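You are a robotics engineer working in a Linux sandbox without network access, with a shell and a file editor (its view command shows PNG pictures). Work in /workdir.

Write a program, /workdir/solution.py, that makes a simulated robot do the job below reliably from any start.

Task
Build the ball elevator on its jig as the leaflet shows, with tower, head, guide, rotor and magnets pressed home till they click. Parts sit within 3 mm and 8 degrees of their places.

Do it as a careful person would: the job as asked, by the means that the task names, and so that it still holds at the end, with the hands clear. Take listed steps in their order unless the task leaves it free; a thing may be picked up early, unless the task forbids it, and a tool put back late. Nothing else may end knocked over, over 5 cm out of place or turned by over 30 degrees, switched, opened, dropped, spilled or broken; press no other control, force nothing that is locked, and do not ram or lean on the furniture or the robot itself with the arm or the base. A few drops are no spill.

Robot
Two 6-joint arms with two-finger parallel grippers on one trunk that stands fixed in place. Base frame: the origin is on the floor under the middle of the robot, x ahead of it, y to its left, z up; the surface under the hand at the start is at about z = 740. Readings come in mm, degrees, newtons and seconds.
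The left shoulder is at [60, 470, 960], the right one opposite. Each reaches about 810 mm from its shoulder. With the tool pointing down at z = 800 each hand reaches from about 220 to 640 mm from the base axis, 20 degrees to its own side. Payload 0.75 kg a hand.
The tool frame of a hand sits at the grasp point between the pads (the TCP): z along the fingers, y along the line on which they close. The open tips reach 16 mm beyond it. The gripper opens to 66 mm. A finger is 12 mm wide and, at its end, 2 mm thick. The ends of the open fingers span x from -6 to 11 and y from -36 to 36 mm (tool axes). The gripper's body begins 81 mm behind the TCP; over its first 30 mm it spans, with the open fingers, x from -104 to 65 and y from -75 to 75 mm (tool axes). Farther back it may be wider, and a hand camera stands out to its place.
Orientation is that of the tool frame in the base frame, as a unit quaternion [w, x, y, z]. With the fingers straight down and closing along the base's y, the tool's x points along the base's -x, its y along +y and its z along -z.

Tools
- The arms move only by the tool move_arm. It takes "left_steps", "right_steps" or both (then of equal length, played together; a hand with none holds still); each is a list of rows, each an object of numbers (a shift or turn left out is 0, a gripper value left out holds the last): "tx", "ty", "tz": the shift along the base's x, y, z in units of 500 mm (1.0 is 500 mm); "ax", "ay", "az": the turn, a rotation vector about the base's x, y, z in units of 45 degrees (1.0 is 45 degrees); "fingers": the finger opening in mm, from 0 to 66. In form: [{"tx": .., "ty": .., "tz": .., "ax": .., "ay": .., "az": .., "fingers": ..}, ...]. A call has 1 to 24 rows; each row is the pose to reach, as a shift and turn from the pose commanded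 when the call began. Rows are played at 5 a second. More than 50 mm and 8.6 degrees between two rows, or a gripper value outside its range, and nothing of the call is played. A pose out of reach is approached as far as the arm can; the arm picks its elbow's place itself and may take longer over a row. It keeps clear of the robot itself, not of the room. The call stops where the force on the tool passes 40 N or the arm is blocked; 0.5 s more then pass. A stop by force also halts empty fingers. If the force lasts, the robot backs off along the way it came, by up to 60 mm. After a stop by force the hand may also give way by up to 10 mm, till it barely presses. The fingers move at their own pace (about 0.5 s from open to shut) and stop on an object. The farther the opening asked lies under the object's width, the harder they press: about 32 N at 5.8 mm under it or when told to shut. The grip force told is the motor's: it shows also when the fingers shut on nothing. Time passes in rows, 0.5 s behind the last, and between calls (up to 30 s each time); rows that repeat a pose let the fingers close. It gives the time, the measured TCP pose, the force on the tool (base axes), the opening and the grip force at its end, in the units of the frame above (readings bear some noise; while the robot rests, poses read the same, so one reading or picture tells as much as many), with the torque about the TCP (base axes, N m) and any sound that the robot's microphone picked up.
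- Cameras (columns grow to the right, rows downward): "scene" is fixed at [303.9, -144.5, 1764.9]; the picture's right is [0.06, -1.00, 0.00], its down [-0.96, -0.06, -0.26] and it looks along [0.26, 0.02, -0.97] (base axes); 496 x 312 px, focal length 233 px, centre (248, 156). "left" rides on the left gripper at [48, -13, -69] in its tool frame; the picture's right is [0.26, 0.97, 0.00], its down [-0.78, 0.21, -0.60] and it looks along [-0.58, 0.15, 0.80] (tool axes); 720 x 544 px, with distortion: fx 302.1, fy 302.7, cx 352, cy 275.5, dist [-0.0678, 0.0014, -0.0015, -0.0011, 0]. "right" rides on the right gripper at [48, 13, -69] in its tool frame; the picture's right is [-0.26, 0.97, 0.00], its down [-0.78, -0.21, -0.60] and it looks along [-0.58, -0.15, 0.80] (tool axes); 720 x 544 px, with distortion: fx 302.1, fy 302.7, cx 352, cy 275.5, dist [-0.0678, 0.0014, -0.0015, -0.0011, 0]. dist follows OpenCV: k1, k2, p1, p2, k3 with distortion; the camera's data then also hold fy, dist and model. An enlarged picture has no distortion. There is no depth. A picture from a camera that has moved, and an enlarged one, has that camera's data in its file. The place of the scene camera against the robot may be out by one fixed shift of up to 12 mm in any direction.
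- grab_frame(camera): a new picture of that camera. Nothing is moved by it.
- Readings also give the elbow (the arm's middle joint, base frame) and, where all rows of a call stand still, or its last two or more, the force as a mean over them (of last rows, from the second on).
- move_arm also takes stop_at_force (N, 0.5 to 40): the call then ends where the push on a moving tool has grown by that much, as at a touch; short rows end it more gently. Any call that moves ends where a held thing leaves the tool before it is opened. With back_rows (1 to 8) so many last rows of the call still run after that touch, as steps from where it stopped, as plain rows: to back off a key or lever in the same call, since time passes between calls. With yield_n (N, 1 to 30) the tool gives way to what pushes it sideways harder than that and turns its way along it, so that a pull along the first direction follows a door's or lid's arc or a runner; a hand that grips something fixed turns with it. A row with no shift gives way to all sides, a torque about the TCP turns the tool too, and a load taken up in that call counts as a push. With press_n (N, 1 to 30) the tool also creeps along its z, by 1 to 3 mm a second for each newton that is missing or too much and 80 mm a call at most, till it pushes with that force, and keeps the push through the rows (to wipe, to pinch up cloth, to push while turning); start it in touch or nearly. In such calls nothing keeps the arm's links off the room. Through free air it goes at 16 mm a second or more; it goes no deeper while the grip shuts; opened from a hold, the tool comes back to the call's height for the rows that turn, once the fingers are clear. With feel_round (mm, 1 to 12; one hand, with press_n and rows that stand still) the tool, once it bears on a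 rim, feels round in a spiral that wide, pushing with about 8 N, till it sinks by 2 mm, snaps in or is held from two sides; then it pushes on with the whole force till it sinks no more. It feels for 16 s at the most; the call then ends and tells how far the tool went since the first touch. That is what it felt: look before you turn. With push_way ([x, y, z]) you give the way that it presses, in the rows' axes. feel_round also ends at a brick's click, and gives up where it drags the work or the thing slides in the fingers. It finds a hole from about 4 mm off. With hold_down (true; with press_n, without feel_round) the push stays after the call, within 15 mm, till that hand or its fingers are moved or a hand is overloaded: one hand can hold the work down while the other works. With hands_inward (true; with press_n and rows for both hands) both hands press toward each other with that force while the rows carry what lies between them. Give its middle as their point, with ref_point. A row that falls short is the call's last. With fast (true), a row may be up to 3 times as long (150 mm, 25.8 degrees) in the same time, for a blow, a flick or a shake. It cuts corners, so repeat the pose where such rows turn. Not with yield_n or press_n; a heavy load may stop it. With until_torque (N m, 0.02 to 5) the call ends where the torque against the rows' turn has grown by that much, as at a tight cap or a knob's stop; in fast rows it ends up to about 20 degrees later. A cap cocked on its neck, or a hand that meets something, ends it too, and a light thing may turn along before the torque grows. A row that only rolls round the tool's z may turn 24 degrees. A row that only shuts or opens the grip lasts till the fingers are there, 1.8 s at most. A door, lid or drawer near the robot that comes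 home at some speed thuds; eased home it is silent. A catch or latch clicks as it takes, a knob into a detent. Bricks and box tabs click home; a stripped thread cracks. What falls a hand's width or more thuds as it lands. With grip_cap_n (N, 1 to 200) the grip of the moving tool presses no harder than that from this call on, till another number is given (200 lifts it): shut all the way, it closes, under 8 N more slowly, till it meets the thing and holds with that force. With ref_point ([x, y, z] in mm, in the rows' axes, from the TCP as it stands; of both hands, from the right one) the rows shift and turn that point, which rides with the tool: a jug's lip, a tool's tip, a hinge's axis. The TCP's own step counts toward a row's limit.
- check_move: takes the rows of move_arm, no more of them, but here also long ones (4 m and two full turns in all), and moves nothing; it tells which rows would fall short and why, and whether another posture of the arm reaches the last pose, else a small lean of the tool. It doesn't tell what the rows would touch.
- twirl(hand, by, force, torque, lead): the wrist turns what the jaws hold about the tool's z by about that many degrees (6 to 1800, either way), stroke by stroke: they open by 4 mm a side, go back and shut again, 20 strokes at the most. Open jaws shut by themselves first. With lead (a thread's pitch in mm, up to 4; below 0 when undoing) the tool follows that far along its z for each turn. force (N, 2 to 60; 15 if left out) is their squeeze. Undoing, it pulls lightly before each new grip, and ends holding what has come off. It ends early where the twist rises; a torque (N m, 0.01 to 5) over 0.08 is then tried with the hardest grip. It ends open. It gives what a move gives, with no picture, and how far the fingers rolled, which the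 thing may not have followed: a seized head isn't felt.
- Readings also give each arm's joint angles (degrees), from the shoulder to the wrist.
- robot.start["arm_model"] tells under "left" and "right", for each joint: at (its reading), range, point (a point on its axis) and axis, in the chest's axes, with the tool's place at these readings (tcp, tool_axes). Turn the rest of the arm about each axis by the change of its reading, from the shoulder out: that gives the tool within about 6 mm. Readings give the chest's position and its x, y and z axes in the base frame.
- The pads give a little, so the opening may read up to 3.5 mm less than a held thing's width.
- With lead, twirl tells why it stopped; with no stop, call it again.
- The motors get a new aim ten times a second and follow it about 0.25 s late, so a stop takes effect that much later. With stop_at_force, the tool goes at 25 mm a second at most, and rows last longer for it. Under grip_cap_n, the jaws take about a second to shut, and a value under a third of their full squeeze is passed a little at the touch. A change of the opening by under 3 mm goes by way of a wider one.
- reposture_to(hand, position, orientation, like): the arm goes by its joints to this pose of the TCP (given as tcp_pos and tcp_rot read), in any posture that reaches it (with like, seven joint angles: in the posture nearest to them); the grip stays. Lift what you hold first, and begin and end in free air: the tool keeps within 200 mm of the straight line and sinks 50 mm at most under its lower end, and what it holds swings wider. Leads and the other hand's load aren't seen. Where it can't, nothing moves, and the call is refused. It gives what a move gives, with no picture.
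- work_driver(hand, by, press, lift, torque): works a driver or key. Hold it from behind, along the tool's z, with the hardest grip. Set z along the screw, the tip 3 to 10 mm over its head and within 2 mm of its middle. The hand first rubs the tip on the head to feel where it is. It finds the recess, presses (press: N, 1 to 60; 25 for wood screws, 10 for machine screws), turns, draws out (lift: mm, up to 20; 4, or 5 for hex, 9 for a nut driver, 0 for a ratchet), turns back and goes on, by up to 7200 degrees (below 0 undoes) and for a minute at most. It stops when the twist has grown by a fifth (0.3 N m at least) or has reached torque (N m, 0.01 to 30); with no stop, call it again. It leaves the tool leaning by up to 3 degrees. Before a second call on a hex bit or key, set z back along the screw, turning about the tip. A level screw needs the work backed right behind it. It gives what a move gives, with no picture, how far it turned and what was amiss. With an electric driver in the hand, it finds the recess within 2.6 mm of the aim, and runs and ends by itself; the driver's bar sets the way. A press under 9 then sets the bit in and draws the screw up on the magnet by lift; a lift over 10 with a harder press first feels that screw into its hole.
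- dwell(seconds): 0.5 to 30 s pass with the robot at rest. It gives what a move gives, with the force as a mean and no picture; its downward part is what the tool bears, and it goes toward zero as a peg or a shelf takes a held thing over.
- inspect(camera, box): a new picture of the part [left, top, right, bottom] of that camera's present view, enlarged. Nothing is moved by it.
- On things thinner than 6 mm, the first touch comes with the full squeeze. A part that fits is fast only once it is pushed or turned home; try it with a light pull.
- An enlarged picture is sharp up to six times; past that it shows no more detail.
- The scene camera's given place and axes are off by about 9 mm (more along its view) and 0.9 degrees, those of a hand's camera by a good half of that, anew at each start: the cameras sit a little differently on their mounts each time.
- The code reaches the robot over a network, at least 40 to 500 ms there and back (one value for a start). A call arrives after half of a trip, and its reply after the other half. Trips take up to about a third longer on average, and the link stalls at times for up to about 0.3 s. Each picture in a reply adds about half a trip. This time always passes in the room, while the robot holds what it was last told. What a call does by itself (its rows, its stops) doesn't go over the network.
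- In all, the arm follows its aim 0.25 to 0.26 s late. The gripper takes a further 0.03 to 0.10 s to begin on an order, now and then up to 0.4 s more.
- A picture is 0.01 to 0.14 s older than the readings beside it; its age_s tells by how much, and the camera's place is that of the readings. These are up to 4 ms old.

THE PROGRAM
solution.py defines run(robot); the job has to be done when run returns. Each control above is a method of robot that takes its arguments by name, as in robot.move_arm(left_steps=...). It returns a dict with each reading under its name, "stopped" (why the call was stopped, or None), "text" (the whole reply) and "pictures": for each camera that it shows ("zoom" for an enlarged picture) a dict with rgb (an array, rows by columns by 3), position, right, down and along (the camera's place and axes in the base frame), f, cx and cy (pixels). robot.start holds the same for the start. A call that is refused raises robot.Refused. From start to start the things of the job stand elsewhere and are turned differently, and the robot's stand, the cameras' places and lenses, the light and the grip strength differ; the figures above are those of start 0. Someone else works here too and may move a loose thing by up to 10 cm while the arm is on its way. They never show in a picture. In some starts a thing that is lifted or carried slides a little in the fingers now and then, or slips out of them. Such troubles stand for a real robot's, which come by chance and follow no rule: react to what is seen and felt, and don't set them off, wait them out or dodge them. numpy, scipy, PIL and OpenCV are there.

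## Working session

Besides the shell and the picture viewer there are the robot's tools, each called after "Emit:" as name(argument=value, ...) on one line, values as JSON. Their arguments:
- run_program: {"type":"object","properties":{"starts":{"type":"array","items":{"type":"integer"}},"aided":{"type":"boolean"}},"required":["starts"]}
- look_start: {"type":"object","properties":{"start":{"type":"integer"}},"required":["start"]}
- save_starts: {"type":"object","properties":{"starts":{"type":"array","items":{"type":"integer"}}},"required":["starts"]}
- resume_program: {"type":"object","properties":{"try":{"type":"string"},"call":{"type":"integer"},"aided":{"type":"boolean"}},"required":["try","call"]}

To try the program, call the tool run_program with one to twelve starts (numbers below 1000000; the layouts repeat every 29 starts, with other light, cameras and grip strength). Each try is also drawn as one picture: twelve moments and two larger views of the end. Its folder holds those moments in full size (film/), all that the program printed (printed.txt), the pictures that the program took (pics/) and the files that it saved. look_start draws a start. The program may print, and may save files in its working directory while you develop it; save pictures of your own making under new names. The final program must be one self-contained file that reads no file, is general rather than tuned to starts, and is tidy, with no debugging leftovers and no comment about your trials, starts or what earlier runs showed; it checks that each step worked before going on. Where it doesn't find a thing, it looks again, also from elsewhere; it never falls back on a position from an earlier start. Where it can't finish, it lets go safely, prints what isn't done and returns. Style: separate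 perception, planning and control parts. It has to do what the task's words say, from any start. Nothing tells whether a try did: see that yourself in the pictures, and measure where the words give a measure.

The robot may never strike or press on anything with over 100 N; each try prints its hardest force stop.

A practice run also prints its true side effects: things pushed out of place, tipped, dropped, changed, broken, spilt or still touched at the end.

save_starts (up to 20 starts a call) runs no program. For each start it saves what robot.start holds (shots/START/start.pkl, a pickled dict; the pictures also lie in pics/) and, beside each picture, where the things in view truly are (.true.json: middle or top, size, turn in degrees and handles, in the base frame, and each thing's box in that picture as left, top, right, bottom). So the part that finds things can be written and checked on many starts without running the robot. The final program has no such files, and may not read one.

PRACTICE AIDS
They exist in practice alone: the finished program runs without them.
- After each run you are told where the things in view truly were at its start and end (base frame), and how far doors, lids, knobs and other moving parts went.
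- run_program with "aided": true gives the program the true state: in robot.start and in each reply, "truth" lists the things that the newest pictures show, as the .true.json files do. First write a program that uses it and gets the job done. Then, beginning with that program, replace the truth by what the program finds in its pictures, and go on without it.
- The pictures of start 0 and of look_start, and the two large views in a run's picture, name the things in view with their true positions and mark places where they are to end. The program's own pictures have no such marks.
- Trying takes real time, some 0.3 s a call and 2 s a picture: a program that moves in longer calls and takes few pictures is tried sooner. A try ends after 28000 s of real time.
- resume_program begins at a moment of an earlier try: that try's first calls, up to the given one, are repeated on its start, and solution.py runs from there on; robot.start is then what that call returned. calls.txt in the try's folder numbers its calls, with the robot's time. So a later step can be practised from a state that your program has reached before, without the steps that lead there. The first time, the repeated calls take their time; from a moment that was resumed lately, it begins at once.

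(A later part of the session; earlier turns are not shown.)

```bash
cd /workdir; wc -l src/*.py tools/*
```

```text
    19 src/00_head.py
   276 src/10_geometry.py
    77 src/15_kinematics.py
   146 src/20_shapes.py
   319 src/30_vision.py
   136 src/35_map.py
   418 src/40_finding.py
   199 src/50_space.py
   214 src/55_grasps.py
   100 src/57_site.py
   232 src/60_control.py
   267 src/70_bench.py
   352 src/80_handling.py
   219 src/90_job.py
     3 tools/after.sh
    13 tools/bias.py
     3 tools/build.sh
    35 tools/bulk.py
    52 tools/cal2.py
    26 tools/calib.py
    47 tools/debug.py
    61 tools/dev.py
    10 tools/ed.py
    43 tools/finger.py
    40 tools/finger2.py
    23 tools/ident.py
    17 tools/layouts.py
     3 tools/lg.sh
    50 tools/measure.py
     4 tools/mk.sh
    63 tools/models.py
    14 tools/mont.py
     0 tools/params.json
     9 tools/show.py
     7 tools/truth.py
    10 tools/views.py
  3507 total
LOST 8 h to a `while True` in an experiment (a hung try lasts 28000 s). debug.py now has a watchdog + LIMIT. Never run without it.
```

```bash
cd /workdir; cat src/90_job.py; cat tools/debug.py; cat exp/main.py; cat tools/mk.sh tools/build.sh tools/lg.sh
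```

```text
# ======================================================================================================
# The job
# ======================================================================================================

class Job(Fitter):
    """Goes through the leaflet's steps, checks each, and starts a step over where it went wrong."""

    MOST_ROUNDS, MOST_SETBACKS = 90, 9

    def __init__(self, robot):
        super().__init__(robot)
        self.site, self.sited, self.finished = None, False, False
        self.setbacks, self.unsettled = 0, False
        self.shunned = {kind: np.zeros((2, len(grasps(kind).costs))) for kind in PARTS}
        self.pressed, self.supports = Counter(), {}

    def build(self):
        for _ in range(self.MOST_ROUNDS):
            try:
                save(self, _STATE["calls"])
                self.advance()
            except (Setback, self.rig.robot.Refused) as setback:
                log("SETBACK", setback)
                self.setbacks, self.unsettled = self.setbacks + 1, True
                if self.setbacks > self.MOST_SETBACKS:
                    raise
            if self.finished:
                return
        raise Setback("too many steps had to be done over")

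    def advance(self):
        """Does the next thing that has to be done."""
        if self.site is None:
            self.things, self.jig = [], None
            self.calibrate()
            self.survey()
            self.site, self.unsettled = Site(self.limbs), False
        elif self.unsettled:
            self.recover()
        elif not self.sited and len(self.built) == 1:
            self.site_jig()
        elif loose := self.loose_parts():
            self.mend(loose[0])
        elif steps := self.open_steps():
            self.bring(*steps[0])
        else:
            self.audit((-60, 60))
            if not self.loose_parts() and not self.open_steps():
                for arm in self.arms:
                    self.go(arm, PARKED)
                self.finished = True

    def open_steps(self):
        """The kind, host and seat of each part that is still to go onto what is built, in the leaflet's order."""
        steps = []
        for kind, join in JOINS.items():
            taken = [part.seat[:3, 3] for part in self.built if part.kind == kind]
            for host in (thing for thing in self.built if thing.kind == join.host):
                seats = [turn(Z * 120 * place) @ join.seat for place in range(PARTS.count(kind))]
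                steps += [(kind, host, seat) for seat in sorted(seats, key=lambda seat: (host.T @ seat)[2, 3])
                          if all(norm(seat[:3, 3] - spot) > 20 for spot in taken)]
        return steps

    def site_jig(self):
        """One step towards having the jig where both arms can work on it."""
        path, blockers = self.site.way(self.jig, self.lying)
        carried = [arm.held for arm in self.arms if arm.held]
        if not len(path):
            self.sited = True
        elif carried or blockers:
            part = (carried + blockers)[0]
            self.carry(part, Route(self.limbs, part, None, self.lying, reserved=[Thing("jig", T) for T in path[::4]]))
        else:
            self.slide_jig(path)

    def bring(self, kind, host, seat):
        """Gets a part of this kind into its seat, or one leg of the way there."""
        def candidates():
            return [thing for thing in self.things if thing.kind == kind and thing not in self.built]

        if not candidates():
            self.search()
        if not candidates():
            raise Setback("the %s can't be found" % kind)
        carried = [arm.held for arm in self.arms if arm.held]
        part = (carried + candidates())[0]
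        if part.kind == kind:
            self.carry(part, Route(self.limbs, part, host.T @ seat, self.lying, self.fees(kind)), host)
        else:
            self.carry(part, Route(self.limbs, part, None, self.lying))

    def carry(self, part, route, host=None):
        """Takes a part, unless it is held already, and brings it to the route's next stop."""
        arm = next((arm for arm in self.arms if arm.held is part), None)
        may_fit = arm is None or self.setbacks % 2 == 1
        if arm is None:
            hold = route.first_hold(part.T, self.shunned[part.kind])
            if hold is None:
                return self.rake(part)
            side, index, twist = hold
            arm, tools = self.arms[side], route.holds.tools
            log("PICK", part.kind, arm.hand, tools[index][:3, 2], tools[index][:3, 1], route.holds.widths[index])
            self.shunned[part.kind][side] += 0.5 * (np.abs(tools[:, :3, :3] - tools[index, :3, :3]).max((1, 2)) < 0.3) * (self.setbacks > 0)
            self.pick(arm, part, twist, tools[index], route.holds.widths[index])
        goal, final = route.goal(arm.limb, arm.in_hand, arm.opening, may_fit)
        if final:
            self.insert(arm, host, inverse(host.T) @ goal)
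            self.audit((0,))
            if part in self.built:
                self.setbacks = 0
        else:
            log("SET DOWN", goal[:3, 3])
            self.set_down(arm, goal)

    def audit(self, asides):
        """Looks at the elevator with both cameras. A part that isn't on it after all is looked for."""
        top = max(apply(thing.T, thing.shape.corners)[:, 2].max() for thing in self.built)
        middle = np.r_[self.jig.centre[:2], (top + TABLE) / 2]
        views = [self.view(arm, middle, 85, self.towards(arm, middle, 35, aside), 230, 25)
                 for aside in asides for arm in self.arms if not arm.held]
        supports = self.supports = fit_elevator(views, self.built)
        log("audit", self.rig.catches, *["%s %d z%.1f %.1f/%.0f" % (p.kind[:3], 100 * supports.get(p, -.01), difference(p.seat, p.local)[2], *gap(p.seat, p.local)) for p in self.built[1:]])
        for view in views: keep("audit", view, *self.built)
        if supports.get(self.jig, 1) < 0.45:
            raise Setback("the elevator isn't where it was")
        gone = [part for part in self.built[1:] if supports.get(part, 1) < 0.42
                and all(supports.get(rider, 0) < 0.42 for rider in self.built if part in rider.chain())]
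        if gone and len(asides) < 3:
            return self.audit((-55, 10, 55))
        for part in gone:
            self.forget(part)
        for _ in PARTS:
            found = [find_in_seat(views, *step, self.built) for step in self.open_steps() if step[0] in self.missing()]
            if not any(found):
                break
            self.things.append(next(filter(None, found)))
        if gone:
            self.search_near(self.jig.centre)

    def owed(self):
        """How many of the parts on the elevator haven't been heard to click."""
        return sum(JOINS[part.kind].clicks for part in self.built[1:]) - self.rig.catches

    def faults(self):
        """How far each part stands out of its seat, where 1 is as much as is let pass; what the head shuts in is left out."""
        shut_in = ("motor", "cover") * any(part.kind == "head" for part in self.built)
        return {part: max(np.divide(gap(part.seat, part.local), (2.2, 6))) * (self.supports.get(part, 0) > 0.5)
                for part in self.built[1:] if part.kind not in shut_in}

    def loose_parts(self):
        """The parts that stand out of their seats and, while a click is owed, all that click; the worst first."""
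        faults = self.faults()
        loose = [part for part, fault in faults.items()
                 if fault > 1 and self.pressed[part] < 3 or self.owed() > 0 and JOINS[part.kind].clicks and self.pressed[part] < 1]
        return sorted(loose, key=lambda part: self.pressed[part] - faults[part] - 10 * (part.kind == "foot"))

    def mend(self, part):
        carried = [arm.held for arm in self.arms if arm.held]
        if carried:
            return self.carry(carried[0], Route(self.limbs, carried[0], None, self.lying))
        self.pressed[part] += 1
        self.press(part)
        self.audit((0,))
        if self.owed() <= 0 and max(self.faults().values(), default=0) < 1:
            self.pressed.clear()

    def recover(self):
        """Gets the hands clear after a setback, and finds the jig and any dropped part anew."""
        for arm in self.arms:
            if arm.clasped:
                self.rig.relax(arm)
                self.let_go(arm)
        dropped = []
        for arm in self.arms:
            if arm.held:
                self.rig.grip(arm, 0)
                if arm.opening < 2:
                    arm.held.local = arm.tool @ arm.in_hand
                    dropped.append(arm.held)
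                    self.things.remove(arm.held)
                    arm.held = None
        before = self.jig.T
        self.locate_jig()
        self.sited &= np.less(gap(before, self.jig.T), (15, 8)).all()
        self.unsettled = False
        if len(self.built) > 1:
            self.audit((-40, 40))
        for part in dropped:
            self.search_near(part.centre)

    def give_up(self):
        """Puts down what is carried, lets go of the rest and takes the hands away, as far as that can be done."""
        for arm in self.arms:
            with suppress(Exception):
                if arm.clasped:
                    self.let_go(arm)
                if arm.held:
                    self.set_down(arm, Route(self.limbs, arm.held, None, self.lying).goal(arm.limb, arm.in_hand, arm.opening, False)[0])
            with suppress(Exception):
                self.go(arm, PARKED)

    def shortcomings(self):
        parts = self.built[1:]
        lacks = ["%d %s not in" % (count, kind) for kind, count in (Counter(PARTS) - Counter(part.kind for part in parts)).items()]
        lacks += ["the %s is out of its seat" % part.kind for part, fault in self.faults().items() if fault > 1.35]
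        return lacks + ["a click wasn't heard"] * (self.owed() > 0)


def run(robot):
    job = Job(robot)
    try:
        job.build()
    except Exception as error:
        print("Stopped:", error)
        job.give_up()
    lacks = job.shortcomings()
    print("Not done: " + "; ".join(lacks) if lacks else "The ball elevator is built.")

import pickle as _pickle, time as _time, traceback as _tb, signal as _signal, resource as _resource
LIMIT = [1750, 2400]   # robot seconds, real seconds
class Halt(BaseException): pass
def _halt(*a): raise Halt('watchdog')
_signal.signal(_signal.SIGVTALRM, _halt); _signal.setitimer(_signal.ITIMER_VIRTUAL, 90, 5); _resource.setrlimit(_resource.RLIMIT_CPU, (900, 900)); _W0 = _time.time()
np.set_printoptions(precision=2, suppress=True, linewidth=220)
_LOG, _KEPT, _MOVES, _T0 = [], [], [], _time.process_time()
_STATE = {'t': 0, 'calls': 0}
def log(*a):
    _LOG.append("%4d %5.0f %4.0f " % (_STATE['calls'], _STATE['t'], _time.process_time() - _T0) + " ".join("%.2f" % x if isinstance(x, (float, np.floating)) else str(x) for x in a))
def _put(k):
    with open('kept.stream', 'ab') as f: _pickle.dump(k, f)
def keep(tag, view, *bodies, **extra):
    sc = [(b.T, 'hand' if b.shape is HAND_BODY else float(b.shape.pieces[0][0, 1] + 0.4) * 2) for b in view.screens]
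    _put(dict(tag=tag, call=_STATE['calls'], jpg=cv2.imencode('.jpg', view.rgb, [1, 97, cv2.IMWRITE_JPEG_SAMPLING_FACTOR, cv2.IMWRITE_JPEG_SAMPLING_FACTOR_444])[1], f=view.f, middle=view.middle, camera=view.camera.T, hand=view.limb and view.limb.hand,
                      reading=view.reading, screens=sc, bodies=[(b.kind, b.T) for b in bodies], **extra))
def dump(**extra):
    open('log.txt', 'w').write("\n".join(_LOG) + "\n")
    _pickle.dump(dict(kept=_KEPT, **extra), open('kept.pkl', 'wb')); _pickle.dump(_MOVES, open('moves.pkl', 'wb'))
class Spy:
    def __init__(self, robot):
        self._r, self.start, self.Refused, self.truth = robot, robot.start, robot.Refused, []; self.seen = {}
    def __getattr__(self, name):
        def call(**k):
            if _STATE['t'] > LIMIT[0] or _time.time() - _W0 > LIMIT[1]: raise Halt('limit')
            _STATE['calls'] += 1; _signal.setitimer(_signal.ITIMER_VIRTUAL, 90, 5)
            r = getattr(self._r, name)(**k)
            _STATE['t'] = r.get('t', _STATE['t'])
            if name in ('move_arm', 'dwell'): _MOVES.append((_STATE['calls'], _STATE.get('tag'), k, {a: b for a, b in r.items() if a not in ('pictures', 'text', 'truth')}))
            if r.get('truth'): self.truth = r['truth']; self.seen.update({(t['name'], tuple(t['centre'])): t for t in self.truth})
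            for l in r['text'].split('\n'):
                if l.startswith('heard') or r['stopped'] and not l.startswith(('left_', 'right_', 't:', 'chest', 'truth')): log('   try >>', r['heard'].replace(' ', '').upper()) if l.startswith('heard') else log('   >>', l[:300])
            return r
        return call
def save(obj, name):
    names = {id(v): ('g', k) for k, v in globals().items() if isinstance(v, (type, Shape)) and not k.startswith('_') and getattr(v, '__module__', '') == Spy.__module__}
    names.update({id(v): ('s', k) for k, v in SHAPES.items()})
    class P(_pickle.Pickler):
        def persistent_id(self, o): return ('r', 0) if isinstance(o, Spy) else names.get(id(o))
    with open('state_%s.pkl' % name, 'wb') as f: P(f).dump((obj, dict(_STATE)))
    log('SAVED', name); open('log.txt', 'w').write('\n'.join(_LOG) + '\n')
def restore(path, robot):
    class U(_pickle.Unpickler):
        def persistent_load(self, p): return robot if p[0] == 'r' else SHAPES[p[1]] if p[0] == 's' else globals()[p[1]]
    obj, st = U(open('/workdir/runs/' + path, 'rb')).load(); _STATE.update(st)
    return obj
def run(robot):
    robot = Spy(robot)
    job = restore(RESUME, robot) if RESUME else Job(robot)
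    try: job.build()
    except BaseException: log(_tb.format_exc()[-900:])
    finally:
        print(job.shortcomings(), sum('SETBACK' in l for l in _LOG), 'setbacks; cpu', round(_time.process_time() - _T0), 'MB', _resource.getrusage(0).ru_maxrss // 1024, 'real', round(_time.time() - _W0)); dump()
#!/bin/bash
# mk.sh [RUN CALL]: debug build, optionally resuming from a saved state
cd /workdir; if [ -n "$1" ]; then ls runs/$1/state_$2.pkl; echo "RESUME = '$1/state_$2.pkl'"  > tmp/resume.py; else echo "RESUME = None" > tmp/resume.py; fi
tools/build.sh tools/debug.py tmp/resume.py exp/main.py; python3 -m pyflakes solution.py 2>/dev/null | grep -v "redefinition of unused 'run'"
#!/bin/bash
# usage: build.sh [extra files appended]
cd /workdir; cat src/*.py "$@" > solution.py; python3 -m py_compile solution.py && wc -l solution.py; rm -rf __pycache__
#!/bin/bash
# compact log view: lg.sh RUN [from-call] [to-call]
awk -v a=${2:-0} -v b=${3:-99999} '($1+0>=a && $1+0<=b) || $1!~/^[0-9]+$/' /workdir/runs/$1/log.txt | awk '/   try /{printf " %s=%s%s",$5,$6,($7=="True"?"+":"");next}{printf "\n%s",$0}' | tr -s ' ' | cut -c1-${W:-220}; echo
```

```bash
cd /workdir; cat src/80_handling.py
```

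```text
# ======================================================================================================
# Control: taking parts, setting them down and putting them in
# ======================================================================================================

class Fitter(Bench):
    """The bench with the skills of handling parts."""

    def glance(self, arm, part, T):
        """The pose of a part as this hand's camera sees it from close by, or None if it isn't near pose T."""
        if part in self.built:
            twist = inverse(part.T) @ arm.bias @ T
            self.line_up(arm, apply(arm.tool, PAD), 45)
            return inverse(arm.bias) @ part.T @ twist
        seen = Thing(part.kind, T)
        view = self.rig.look(arm, seen.centre, seen.shape.radius + 10)
        trials = []
        for reaches in ((2, 1.2, 0.7), (5, 3.5, 2, 1.2, 0.7)):
            seen.local = T
            fit([(view, seen)], [seen], [level_tie(seen, 2, 0.7, seen.shape.radius / 60, 2)], reaches, self.near(part), 150)
            trials.append((quality(view, seen, self.near(part)), seen.T))
        score, seen.local = max(trials, key=first)
        log("   glance", part.kind, score, seen.centre - apply(T, seen.shape.centre), gap(T, seen.T)[1]), keep("glance", view, seen)
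        return seen.T if score > SURE[part.kind] - 0.1 else None

    def seize(self, arm, part, twist, grasp, width):
        """Shuts the fingers on a part, turned by the twist, with the tool at the grasp in its frame.

        Gives the part's pose in the tool frame just before they shut, or None if it isn't there.
        """
        rig, T, arm.bias = self.rig, part.T @ twist, np.eye(4)
        opening = widest_opening(arm.limb, T @ grasp, width, self.space(arm, [part], other=False))
        rig.grip(arm, opening)
        self.go(arm, arm.limb.posture(T @ grasp @ shift(z=-STAND_OFF)))
        for back in (14, 0):
            T = self.glance(arm, part, T)
            if T is None:
                self.withdraw(arm)
                return None
            tool = T @ grasp @ shift(z=-back)
            rig.slide(arm, tool @ shift(z=-3), free=back > 0)
            rig.settle(arm, tool, unit(tool[:3, 2] - Z), np.array([1.2, 1, 1.3, 1.5, 1.5, 1.5]) + back / 20, pose(PAD), 3)
        if part is self.jig:
            self.feed(arm, shift(z=-2) @ T @ grasp, -Z, PAD, 2, rig.catches)
        rig.relax(arm)
        in_hand, arm.clasped = inverse(arm.tool) @ T, part
        rig.grip(arm, 0)
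        log("   gripped", part.kind, arm.opening, width, difference(inverse(in_hand), grasp))
        if not -4 < arm.opening - width < 2:
            self.let_go(arm, width)
            raise Setback("the fingers missed the %s" % part.kind)
        return in_hand

    def pick(self, arm, part, twist, grasp, width):
        """Takes a loose part and lifts it."""
        rig, in_hand = self.rig, self.seize(arm, part, twist, grasp, width)
        if in_hand is None:
            if not self.pinpoint(part):
                self.lose(part)
            raise Setback("the %s isn't where it was" % part.kind)
        self.map.drop(part)
        x, _, z, _, angle, _ = difference(pose(PAD), in_hand @ grasp @ pose(PAD))
        arm.held, arm.clasped = part, None
        arm.in_hand = shift(x, 0, z) @ turn_about(PAD, Y * angle) @ inverse(grasp)
        rig.slide(arm, shift(z=35) @ arm.tool, 40)
        self.check_hold(arm)

    def check_hold(self, arm):
        """Looks how the part lies in the fingers."""
        part = arm.held
        view = self.rig.look(arm, apply(arm.tool @ arm.in_hand, part.shape.centre), part.shape.radius + 6)
        in_hand = find_in_hand(view, part.kind, arm.in_hand, [Thing(each.kind, inverse(arm.bias) @ each.T) for each in self.built])
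        if in_hand is not arm.in_hand: log("   hold", part.kind, arm.opening, difference(pose(PAD), in_hand @ inverse(arm.in_hand) @ pose(PAD)).round(1))
        keep("hold", view, Thing(part.kind, arm.tool @ in_hand))
        if arm.opening < 2:
            raise Setback("the %s has left the fingers" % part.kind)
        arm.in_hand = in_hand

    def withdraw(self, arm, by=STAND_OFF):
        self.rig.slide(arm, arm.tool @ shift(z=-by))

    def let_go(self, arm, width=0):
        part, arm.held, arm.clasped = arm.held or arm.clasped, None, None
        space = self.space(arm, [part], other=False)
        self.rig.grip(arm, widest_opening(arm.limb, arm.bias @ arm.tool, max(width, arm.opening), space))
        self.withdraw(arm)

    def set_down(self, arm, goal):
        """Lays the held part down at this pose, and looks how it has come to lie."""
        part, tool, arm.bias = arm.held, goal @ inverse(arm.in_hand), np.eye(4)
        self.go(arm, arm.limb.posture(shift(z=35) @ tool))
        self.check_hold(arm)
        tool = goal @ inverse(arm.in_hand)
        self.rig.slide(arm, shift(z=5) @ tool)
        self.feed(arm, shift(z=-5) @ tool, -Z, apply(arm.in_hand, part.shape.centre), 2, self.rig.catches)
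        part.local = arm.tool @ arm.in_hand
        self.let_go(arm)
        if not self.pinpoint(part):
            self.lose(part)

    def rake(self, part):
        """Draws a part that can't be gripped where it lies to a handier place."""
        side, opening, tools = rake_stroke(self.limbs, part, self.lying)
        arm = self.arms[side]
        log("RAKE", part.kind, tools[1][:3, 3], tools[3][:3, 3])
        self.go(arm, arm.limb.posture(tools[0]), opening)
        self.rig.slide(arm, shift(z=6) @ tools[1])
        self.rig.settle(arm, tools[1], (3, 3, 3, 3, 3, 3), pose(PAD), 3)
        for tool in tools[2:]:
            self.rig.slide(arm, tool, 35)
        part.local = pose(0.8 * (tools[3] - tools[1])[:3, 3]) @ part.T
        self.lose(part)

    def slide_jig(self, path):
        """Takes the jig by its wall and slides it along these poses, as far as one hold allows."""
        side, index, count = jig_hold(self.limbs, path, Space(self.lying[1:]))
        arm, holds = self.arms[side], grasps("jig")
        log("SLIDE JIG", arm.hand, path[count - 1][:2, 3], turn_of(path[count - 1])[2], count)
        in_hand = self.seize(arm, self.jig, np.eye(4), holds.tools[index], holds.widths[index])
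        self.rig.haul(arm, path[2:count:2] @ inverse(path[0]) @ arm.tool)
        self.jig.local = arm.tool @ in_hand
        self.let_go(arm)
        self.locate_jig()

    def post_observer(self, arm, point):
        """Brings the other hand's camera to where it sees this point from the side; tells whether it could."""
        observer = self.rig.other(arm)
        directions = heading(np.arange(0, 360, 15), np.array([[12], [25], [40], [55]])).reshape(-1, 3)
        postures, directions = lookouts(observer.limb, point, directions, (150, 200, 260, 330))
        eyes = apply_each(observer.limb.tool(postures), observer.limb.mount[:3, 3])
        own = unit(arm.limb.camera(arm.reading)[:3, 3] - point)
        costs = 3 * (directions @ own) ** 2 + norm(eyes - point, axis=1) / 150 + 0.3 * effort(postures, observer.q)
        screens = [Body(arm.tool, finger_shape(round(arm.opening))), Body(arm.tool, HAND_BODY)] + self.built
        spots = apply(arm.tool @ arm.in_hand, arm.held.shape.skin)
        costs += 4 * hidden_shares(spots[np.argsort(norm(spots - point, axis=1))[:24]], directions, screens)
        index = first_clear(observer.limb, postures, costs, observer.balls(), self.space(observer), 38)
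        if index is not None:
            stations = find_path(observer.limb, observer.q, postures[index], observer.balls(), self.space(observer), self.margin)
            if stations is not None:
                self.rig.follow(observer, joined(stations, 10))
                return True
        return False

    def best_hold(self, arm, part, other):
        """The cost, twist, grasp and width of this arm's best hold on a part of the elevator."""
        holds = grasps(part.kind)
        costs, twists = hold_costs(arm.limb, part.kind, holds, part.T, 0 * Z, self.space(arm, [part], other))
        costs += np.where(holds.costs < ONLY_TO_CARRY, holds.costs / 2, np.inf)
        best = costs.argmin()
        return costs[best], twists[best], holds.tools[best], holds.widths[best]

    def steadying_hold(self, arm, other):
        """The cost, part, twist, grasp and width with which this arm best steadies the elevator."""
        options = []
        for part in self.built:
            if part.kind in ("tower", "head"):
                cost, *hold = self.best_hold(arm, part, other)
                options.append((cost + 3 * (part.kind == "head"), part, *hold))
        return min(options, key=first)

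    def fees(self, kind):
        """What it costs the other hand when each arm presses in a part of this kind."""
        return [self.steadying_hold(self.rig.other(arm), False)[0] if kind in LEVEL else 0 for arm in self.arms]

    def steady(self, holder):
        cost, *hold = self.steadying_hold(holder, True)
        log("STEADY", hold[0].kind, cost, hold[2][:3, 2], apply(hold[2], PAD))
        if np.isinf(cost):
            raise Setback("the elevator can't be held")
        self.seize(holder, *hold)
        self.rig.relax(holder)

    def line_up(self, arm, point, radius, observed=False):
        """Measures the elevator round this point, and how far this arm's reckoning is off the map.

        If the other hand's camera observes, the held part is measured with it.
        """
        built, tool = self.built, Body(arm.bias @ arm.tool)
        views = [self.rig.look(arm, point, each) for each in (90, radius)]
        for view in views:
            view.camera.local, view.camera.on = arm.limb.mount, tool
        held = [Thing(arm.held.kind, arm.in_hand, tool)] if arm.held else []
        bodies, before = built + held, [part.local for part in built]
        free, pairs = [tool] + built[1:], list(itertools.product(views, built))
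        ties = [Tie(tool, (1.5, 0.4), axes=pose(PAD))] + seat_ties(built[1:])
        if observed:
            view = self.rig.look(self.rig.other(arm), point, max(45, 1.5 * radius))
            view.screens[1:] = [Body(np.eye(4), screen.shape, tool) for screen in view.screens[1:]]
            free += [view.camera] + held
            ties.append(camera_tie(view, point))
            pairs += [(view, body) for body in bodies if len(trace := Trace(view, body, bodies)) > 0.15 * trace.whole]
        measured = held * observed
        fit(pairs, free, ties + [sight_tie(part, tool, views[0].eye) for part in measured], (4, 3, 2), bodies, 120)
        pairs += itertools.product(views, measured)
        traces, _ = fit(pairs, free, ties + [hold_tie(part, tool, 0.5) for part in measured], (1.2, 0.7, 0.5), bodies, 120)
        support = mean_support(trace for trace in traces if trace.body in built and trace.view.limb is arm.limb)
        views += [view] * observed  # debug
        log("   line up", support, (apply(tool.T, PAD) - apply(arm.tool, PAD)).round(1), *[difference(arm.in_hand, part.local).round(1) for part in measured],
            " ".join("%s%d=%d" % (t.body.kind[:2], views.index(t.view), 100 * t.support()) for t in traces if len(t) > 20 and (t.body not in built or t.support() < .4)))
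        for view in views: keep("line", view, *bodies)
        if support < 0.45:
            for part, T in zip(built, before):
                part.local = T
            raise Setback("the elevator isn't where it was")
        arm.bias = tool.T @ inverse(arm.tool)
        for part in measured:
            arm.in_hand = part.local

    def enter(self, arm, mouth, nose, way, leeway):
        """Takes the nose (a frame riding on the tool) into a hole whose mouth it should meet with the tool at this pose.

        Where it lands on the rim instead, it is lifted and tried where the hole is then likeliest to be.
        """
        def chances(spot):
            return np.exp(-np.sum(((spots - spot) / leeway) ** 4, axis=1))

        rig, catches = self.rig, self.rig.catches
        spots = np.array(list(itertools.product(np.linspace(-1.6, 1.6, 17), repeat=2)))
        belief = np.exp(-1.5 * np.sum(spots ** 2, axis=1))
        for _ in range(3):
            spot = max(spots, key=lambda spot: belief @ chances(spot))
            target = mouth @ nose @ shift(*spot) @ inverse(nose)
            rig.settle(arm, pose(-2.5 * way) @ target, way, np.r_[0.6 * np.array(leeway) + 0.1, 2, 1.5, 1.5, 1.5], nose, 5)
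            to_go = ((target - arm.tool) @ nose)[:3, 3]
            if norm(to_go - 2.5 * way) > 2.2:
                break
            for push in (to_go + way, 1.5 * way, 1.5 * way):
                rig.nudge(arm, push)
                landed = difference(mouth @ nose, arm.tool @ nose)[:3]
                log("   try e", str(landed.round(1).tolist()).replace(" ", "").replace("0.", ".")[1:-1])
                if landed[2] < -1.5 or rig.catches < catches:
                    return
            belief *= 1 - 0.7 * chances(landed[:2])
        rig.relax(arm)

    def feed(self, arm, goal, way, nose, most, catches):
        """Pushes the nose (tool frame) this way till it passes the goal or withstands so many N.

        Once there are more catches than these, it presses only a little harder. A hand that steadies the elevator pushes back.
        """
        rig, holder = self.rig, self.rig.other(arm)
        steadied = holder.clasped is not None
        stand, force, counter, trim = holder.tool, 0.0, 0.0, np.zeros(3)
        lever = steadied * (apply(goal, nose)[2] - TABLE - 9) / (apply(stand, PAD)[2] - TABLE - 9)
        short = (apply(goal, nose) - apply(arm.tool, nose)) @ way
        for _ in range(40):
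            ahead = (apply(arm.tool, nose) - apply(goal, nose)) @ way + (1.5 if short < 9 else 3)
            aims = {arm: arm.bearing_aim(pose(way * ahead + trim) @ goal, way, force * way, apply(arm.tool, nose))}
            if steadied:
                aims[holder] = holder.bearing_aim(stand, 0 * way, -(lever * force + counter) * way - 4 * Z, apply(stand, PAD))
            rig.ease(aims)
            given = (apply(holder.tool, PAD) - apply(stand, PAD)) @ way
            aside = np.cross(way, np.cross(apply(goal, nose) - apply(arm.tool, nose), way))
            trim = np.clip(trim + 0.6 * unit(aside) * max(norm(aside) - 0.6, 0), -2.5, 2.5)
            counter = np.clip(counter + 0.6 * given, -3, 5)
            before, short = short, (apply(goal, nose) - apply(arm.tool, nose)) @ way + lever * given
            log("   try", "%.0fN" % force, "%.1f/%.1f%s" % (short, norm(aside), "/%.1f" % given if steadied else ""))
            if short < -3 or norm(aside) > 4 or rig.catches < catches:
                break
            if force >= most and (before - short < 0.3 or rig.catches > catches and short < 0.5):
                break
            if rig.catches > catches and short < 2.5:
                most = min(most, force + 2)
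            force = np.clip(force + (2 + force / 5 if before - short < 0.5 else -1.0 * (before - short > 2)), 0, most)
        rig.relax(*aims)

    def insert(self, arm, host, seat):
        """Puts the held part into its seat on the host and lets go of it. If it won't go in, it is drawn back."""
        rig, part, join = self.rig, arm.held, JOINS[arm.held.kind]
        catches, force, inside = rig.catches, join.force, join.depth - 1.3
        slant = -0.25 * (part.kind in ("motor", "head"))   # these come from the front a little, to miss the cover

        def tool_at(height):
            return inverse(arm.bias) @ host.T @ seat @ shift(slant * max(0, height - inside), 0, height) @ inverse(arm.in_hand)

        def height():
            return apply(inverse(host.T @ seat) @ arm.bias @ arm.tool @ arm.in_hand, join.nose)[2] - join.nose[2]

        def measure(observed):
            self.check_hold(arm)
            self.line_up(arm, apply(arm.tool @ arm.in_hand, join.nose), 0.6 * part.shape.radius + 16, observed)

        arm.bias = np.eye(4)
        self.go(arm, arm.limb.posture(tool_at(35)))
        try:
            measure(False)
            rig.slide(arm, tool_at(join.depth + 8))
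            observed = self.post_observer(arm, apply(host.T @ seat @ shift(z=join.depth + 4), join.nose))
            measure(observed)
            if part.kind in LEVEL:
                self.steady(rig.other(arm))
                measure(observed := False)
            for _ in range(6):
                if height() > inside:
                    way = unit((tool_at(join.depth) - tool_at(35))[:3, 3])
                    self.enter(arm, tool_at(join.depth), arm.in_hand @ pose(join.nose), way, join.leeway)
                    if part.kind in LEVEL:
                        measure(observed)
                if height() < inside and rig.catches >= catches:
                    self.feed(arm, tool_at(0), -(tool_at(0) @ arm.in_hand)[:3, 2], apply(arm.in_hand, join.nose), force, catches)
                    measure(observed)
                log("FED", part.kind, difference(host.T @ seat @ pose(join.nose), arm.bias @ arm.tool @ arm.in_hand @ pose(join.nose)).round(1), rig.catches)
                if rig.catches < catches:
                    raise Setback("a catch has let go")
                if rig.catches > catches and height() < 4 or height() < 1.5 and (not join.clicks or force > 1.5 * join.force):
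                    return
                if height() < inside and force < 1.5 * join.force:
                    force *= 1.3
                else:
                    rig.slide(arm, tool_at(join.depth + 5), free=False)
                    measure(observed)
                    force = join.force
            raise Setback("the %s didn't go in" % part.kind)
        finally:
            if height() < min(4, join.depth - 2) and gap(arm.tool @ arm.in_hand, tool_at(0) @ arm.in_hand)[0] < 6:
                part.local, part.seat, part.on = inverse(host.T) @ arm.bias @ arm.tool @ arm.in_hand, seat, host
                self.let_go(arm)
            else:
                for out in (join.depth + 2, 35):
                    if height() < out:
                        rig.slide(arm, pose((tool_at(out) - tool_at(height()))[:3, 3]) @ arm.tool, free=False)
            if rig.other(arm).clasped:
                self.let_go(rig.other(arm))

    def press(self, part):
        """Takes hold of a part of the elevator, if it can be reached, and presses it home once more.

        The foot, which only lies in its pocket, is lifted and set in anew.
        """
        join = JOINS[part.kind]
        handle = next((thing for thing in self.built if part.kind == "foot" and thing.on is part), part)
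        holds = [self.best_hold(arm, handle, False) for arm in self.arms]
        costs = np.add([hold[0] for hold in holds], self.fees(part.kind))
        arm = self.arms[costs.argmin()]
        log("PRESS", part.kind, costs)
        if np.isinf(costs.min()):
            return
        if part.kind in LEVEL:
            self.steady(self.rig.other(arm))
        self.seize(arm, handle, *holds[costs.argmin()][1:])
        in_hand = inverse(arm.bias @ arm.tool) @ part.T
        goal = inverse(arm.bias) @ part.on.T @ part.seat @ inverse(in_hand)
        if part.kind == "foot":
            for tool in (shift(z=7) @ arm.tool, shift(z=12) @ goal):
                self.rig.slide(arm, tool, 25, free=False)
            self.enter(arm, shift(z=join.depth) @ goal, in_hand, -Z, join.leeway)
        self.feed(arm, goal, -(goal @ in_hand)[:3, 2], PAD, 1.3 * join.force, self.rig.catches)
        part.local = inverse(part.on.T) @ arm.bias @ arm.tool @ in_hand
        for each in (arm, self.rig.other(arm)):
            if each.clasped:
                self.let_go(each)
```

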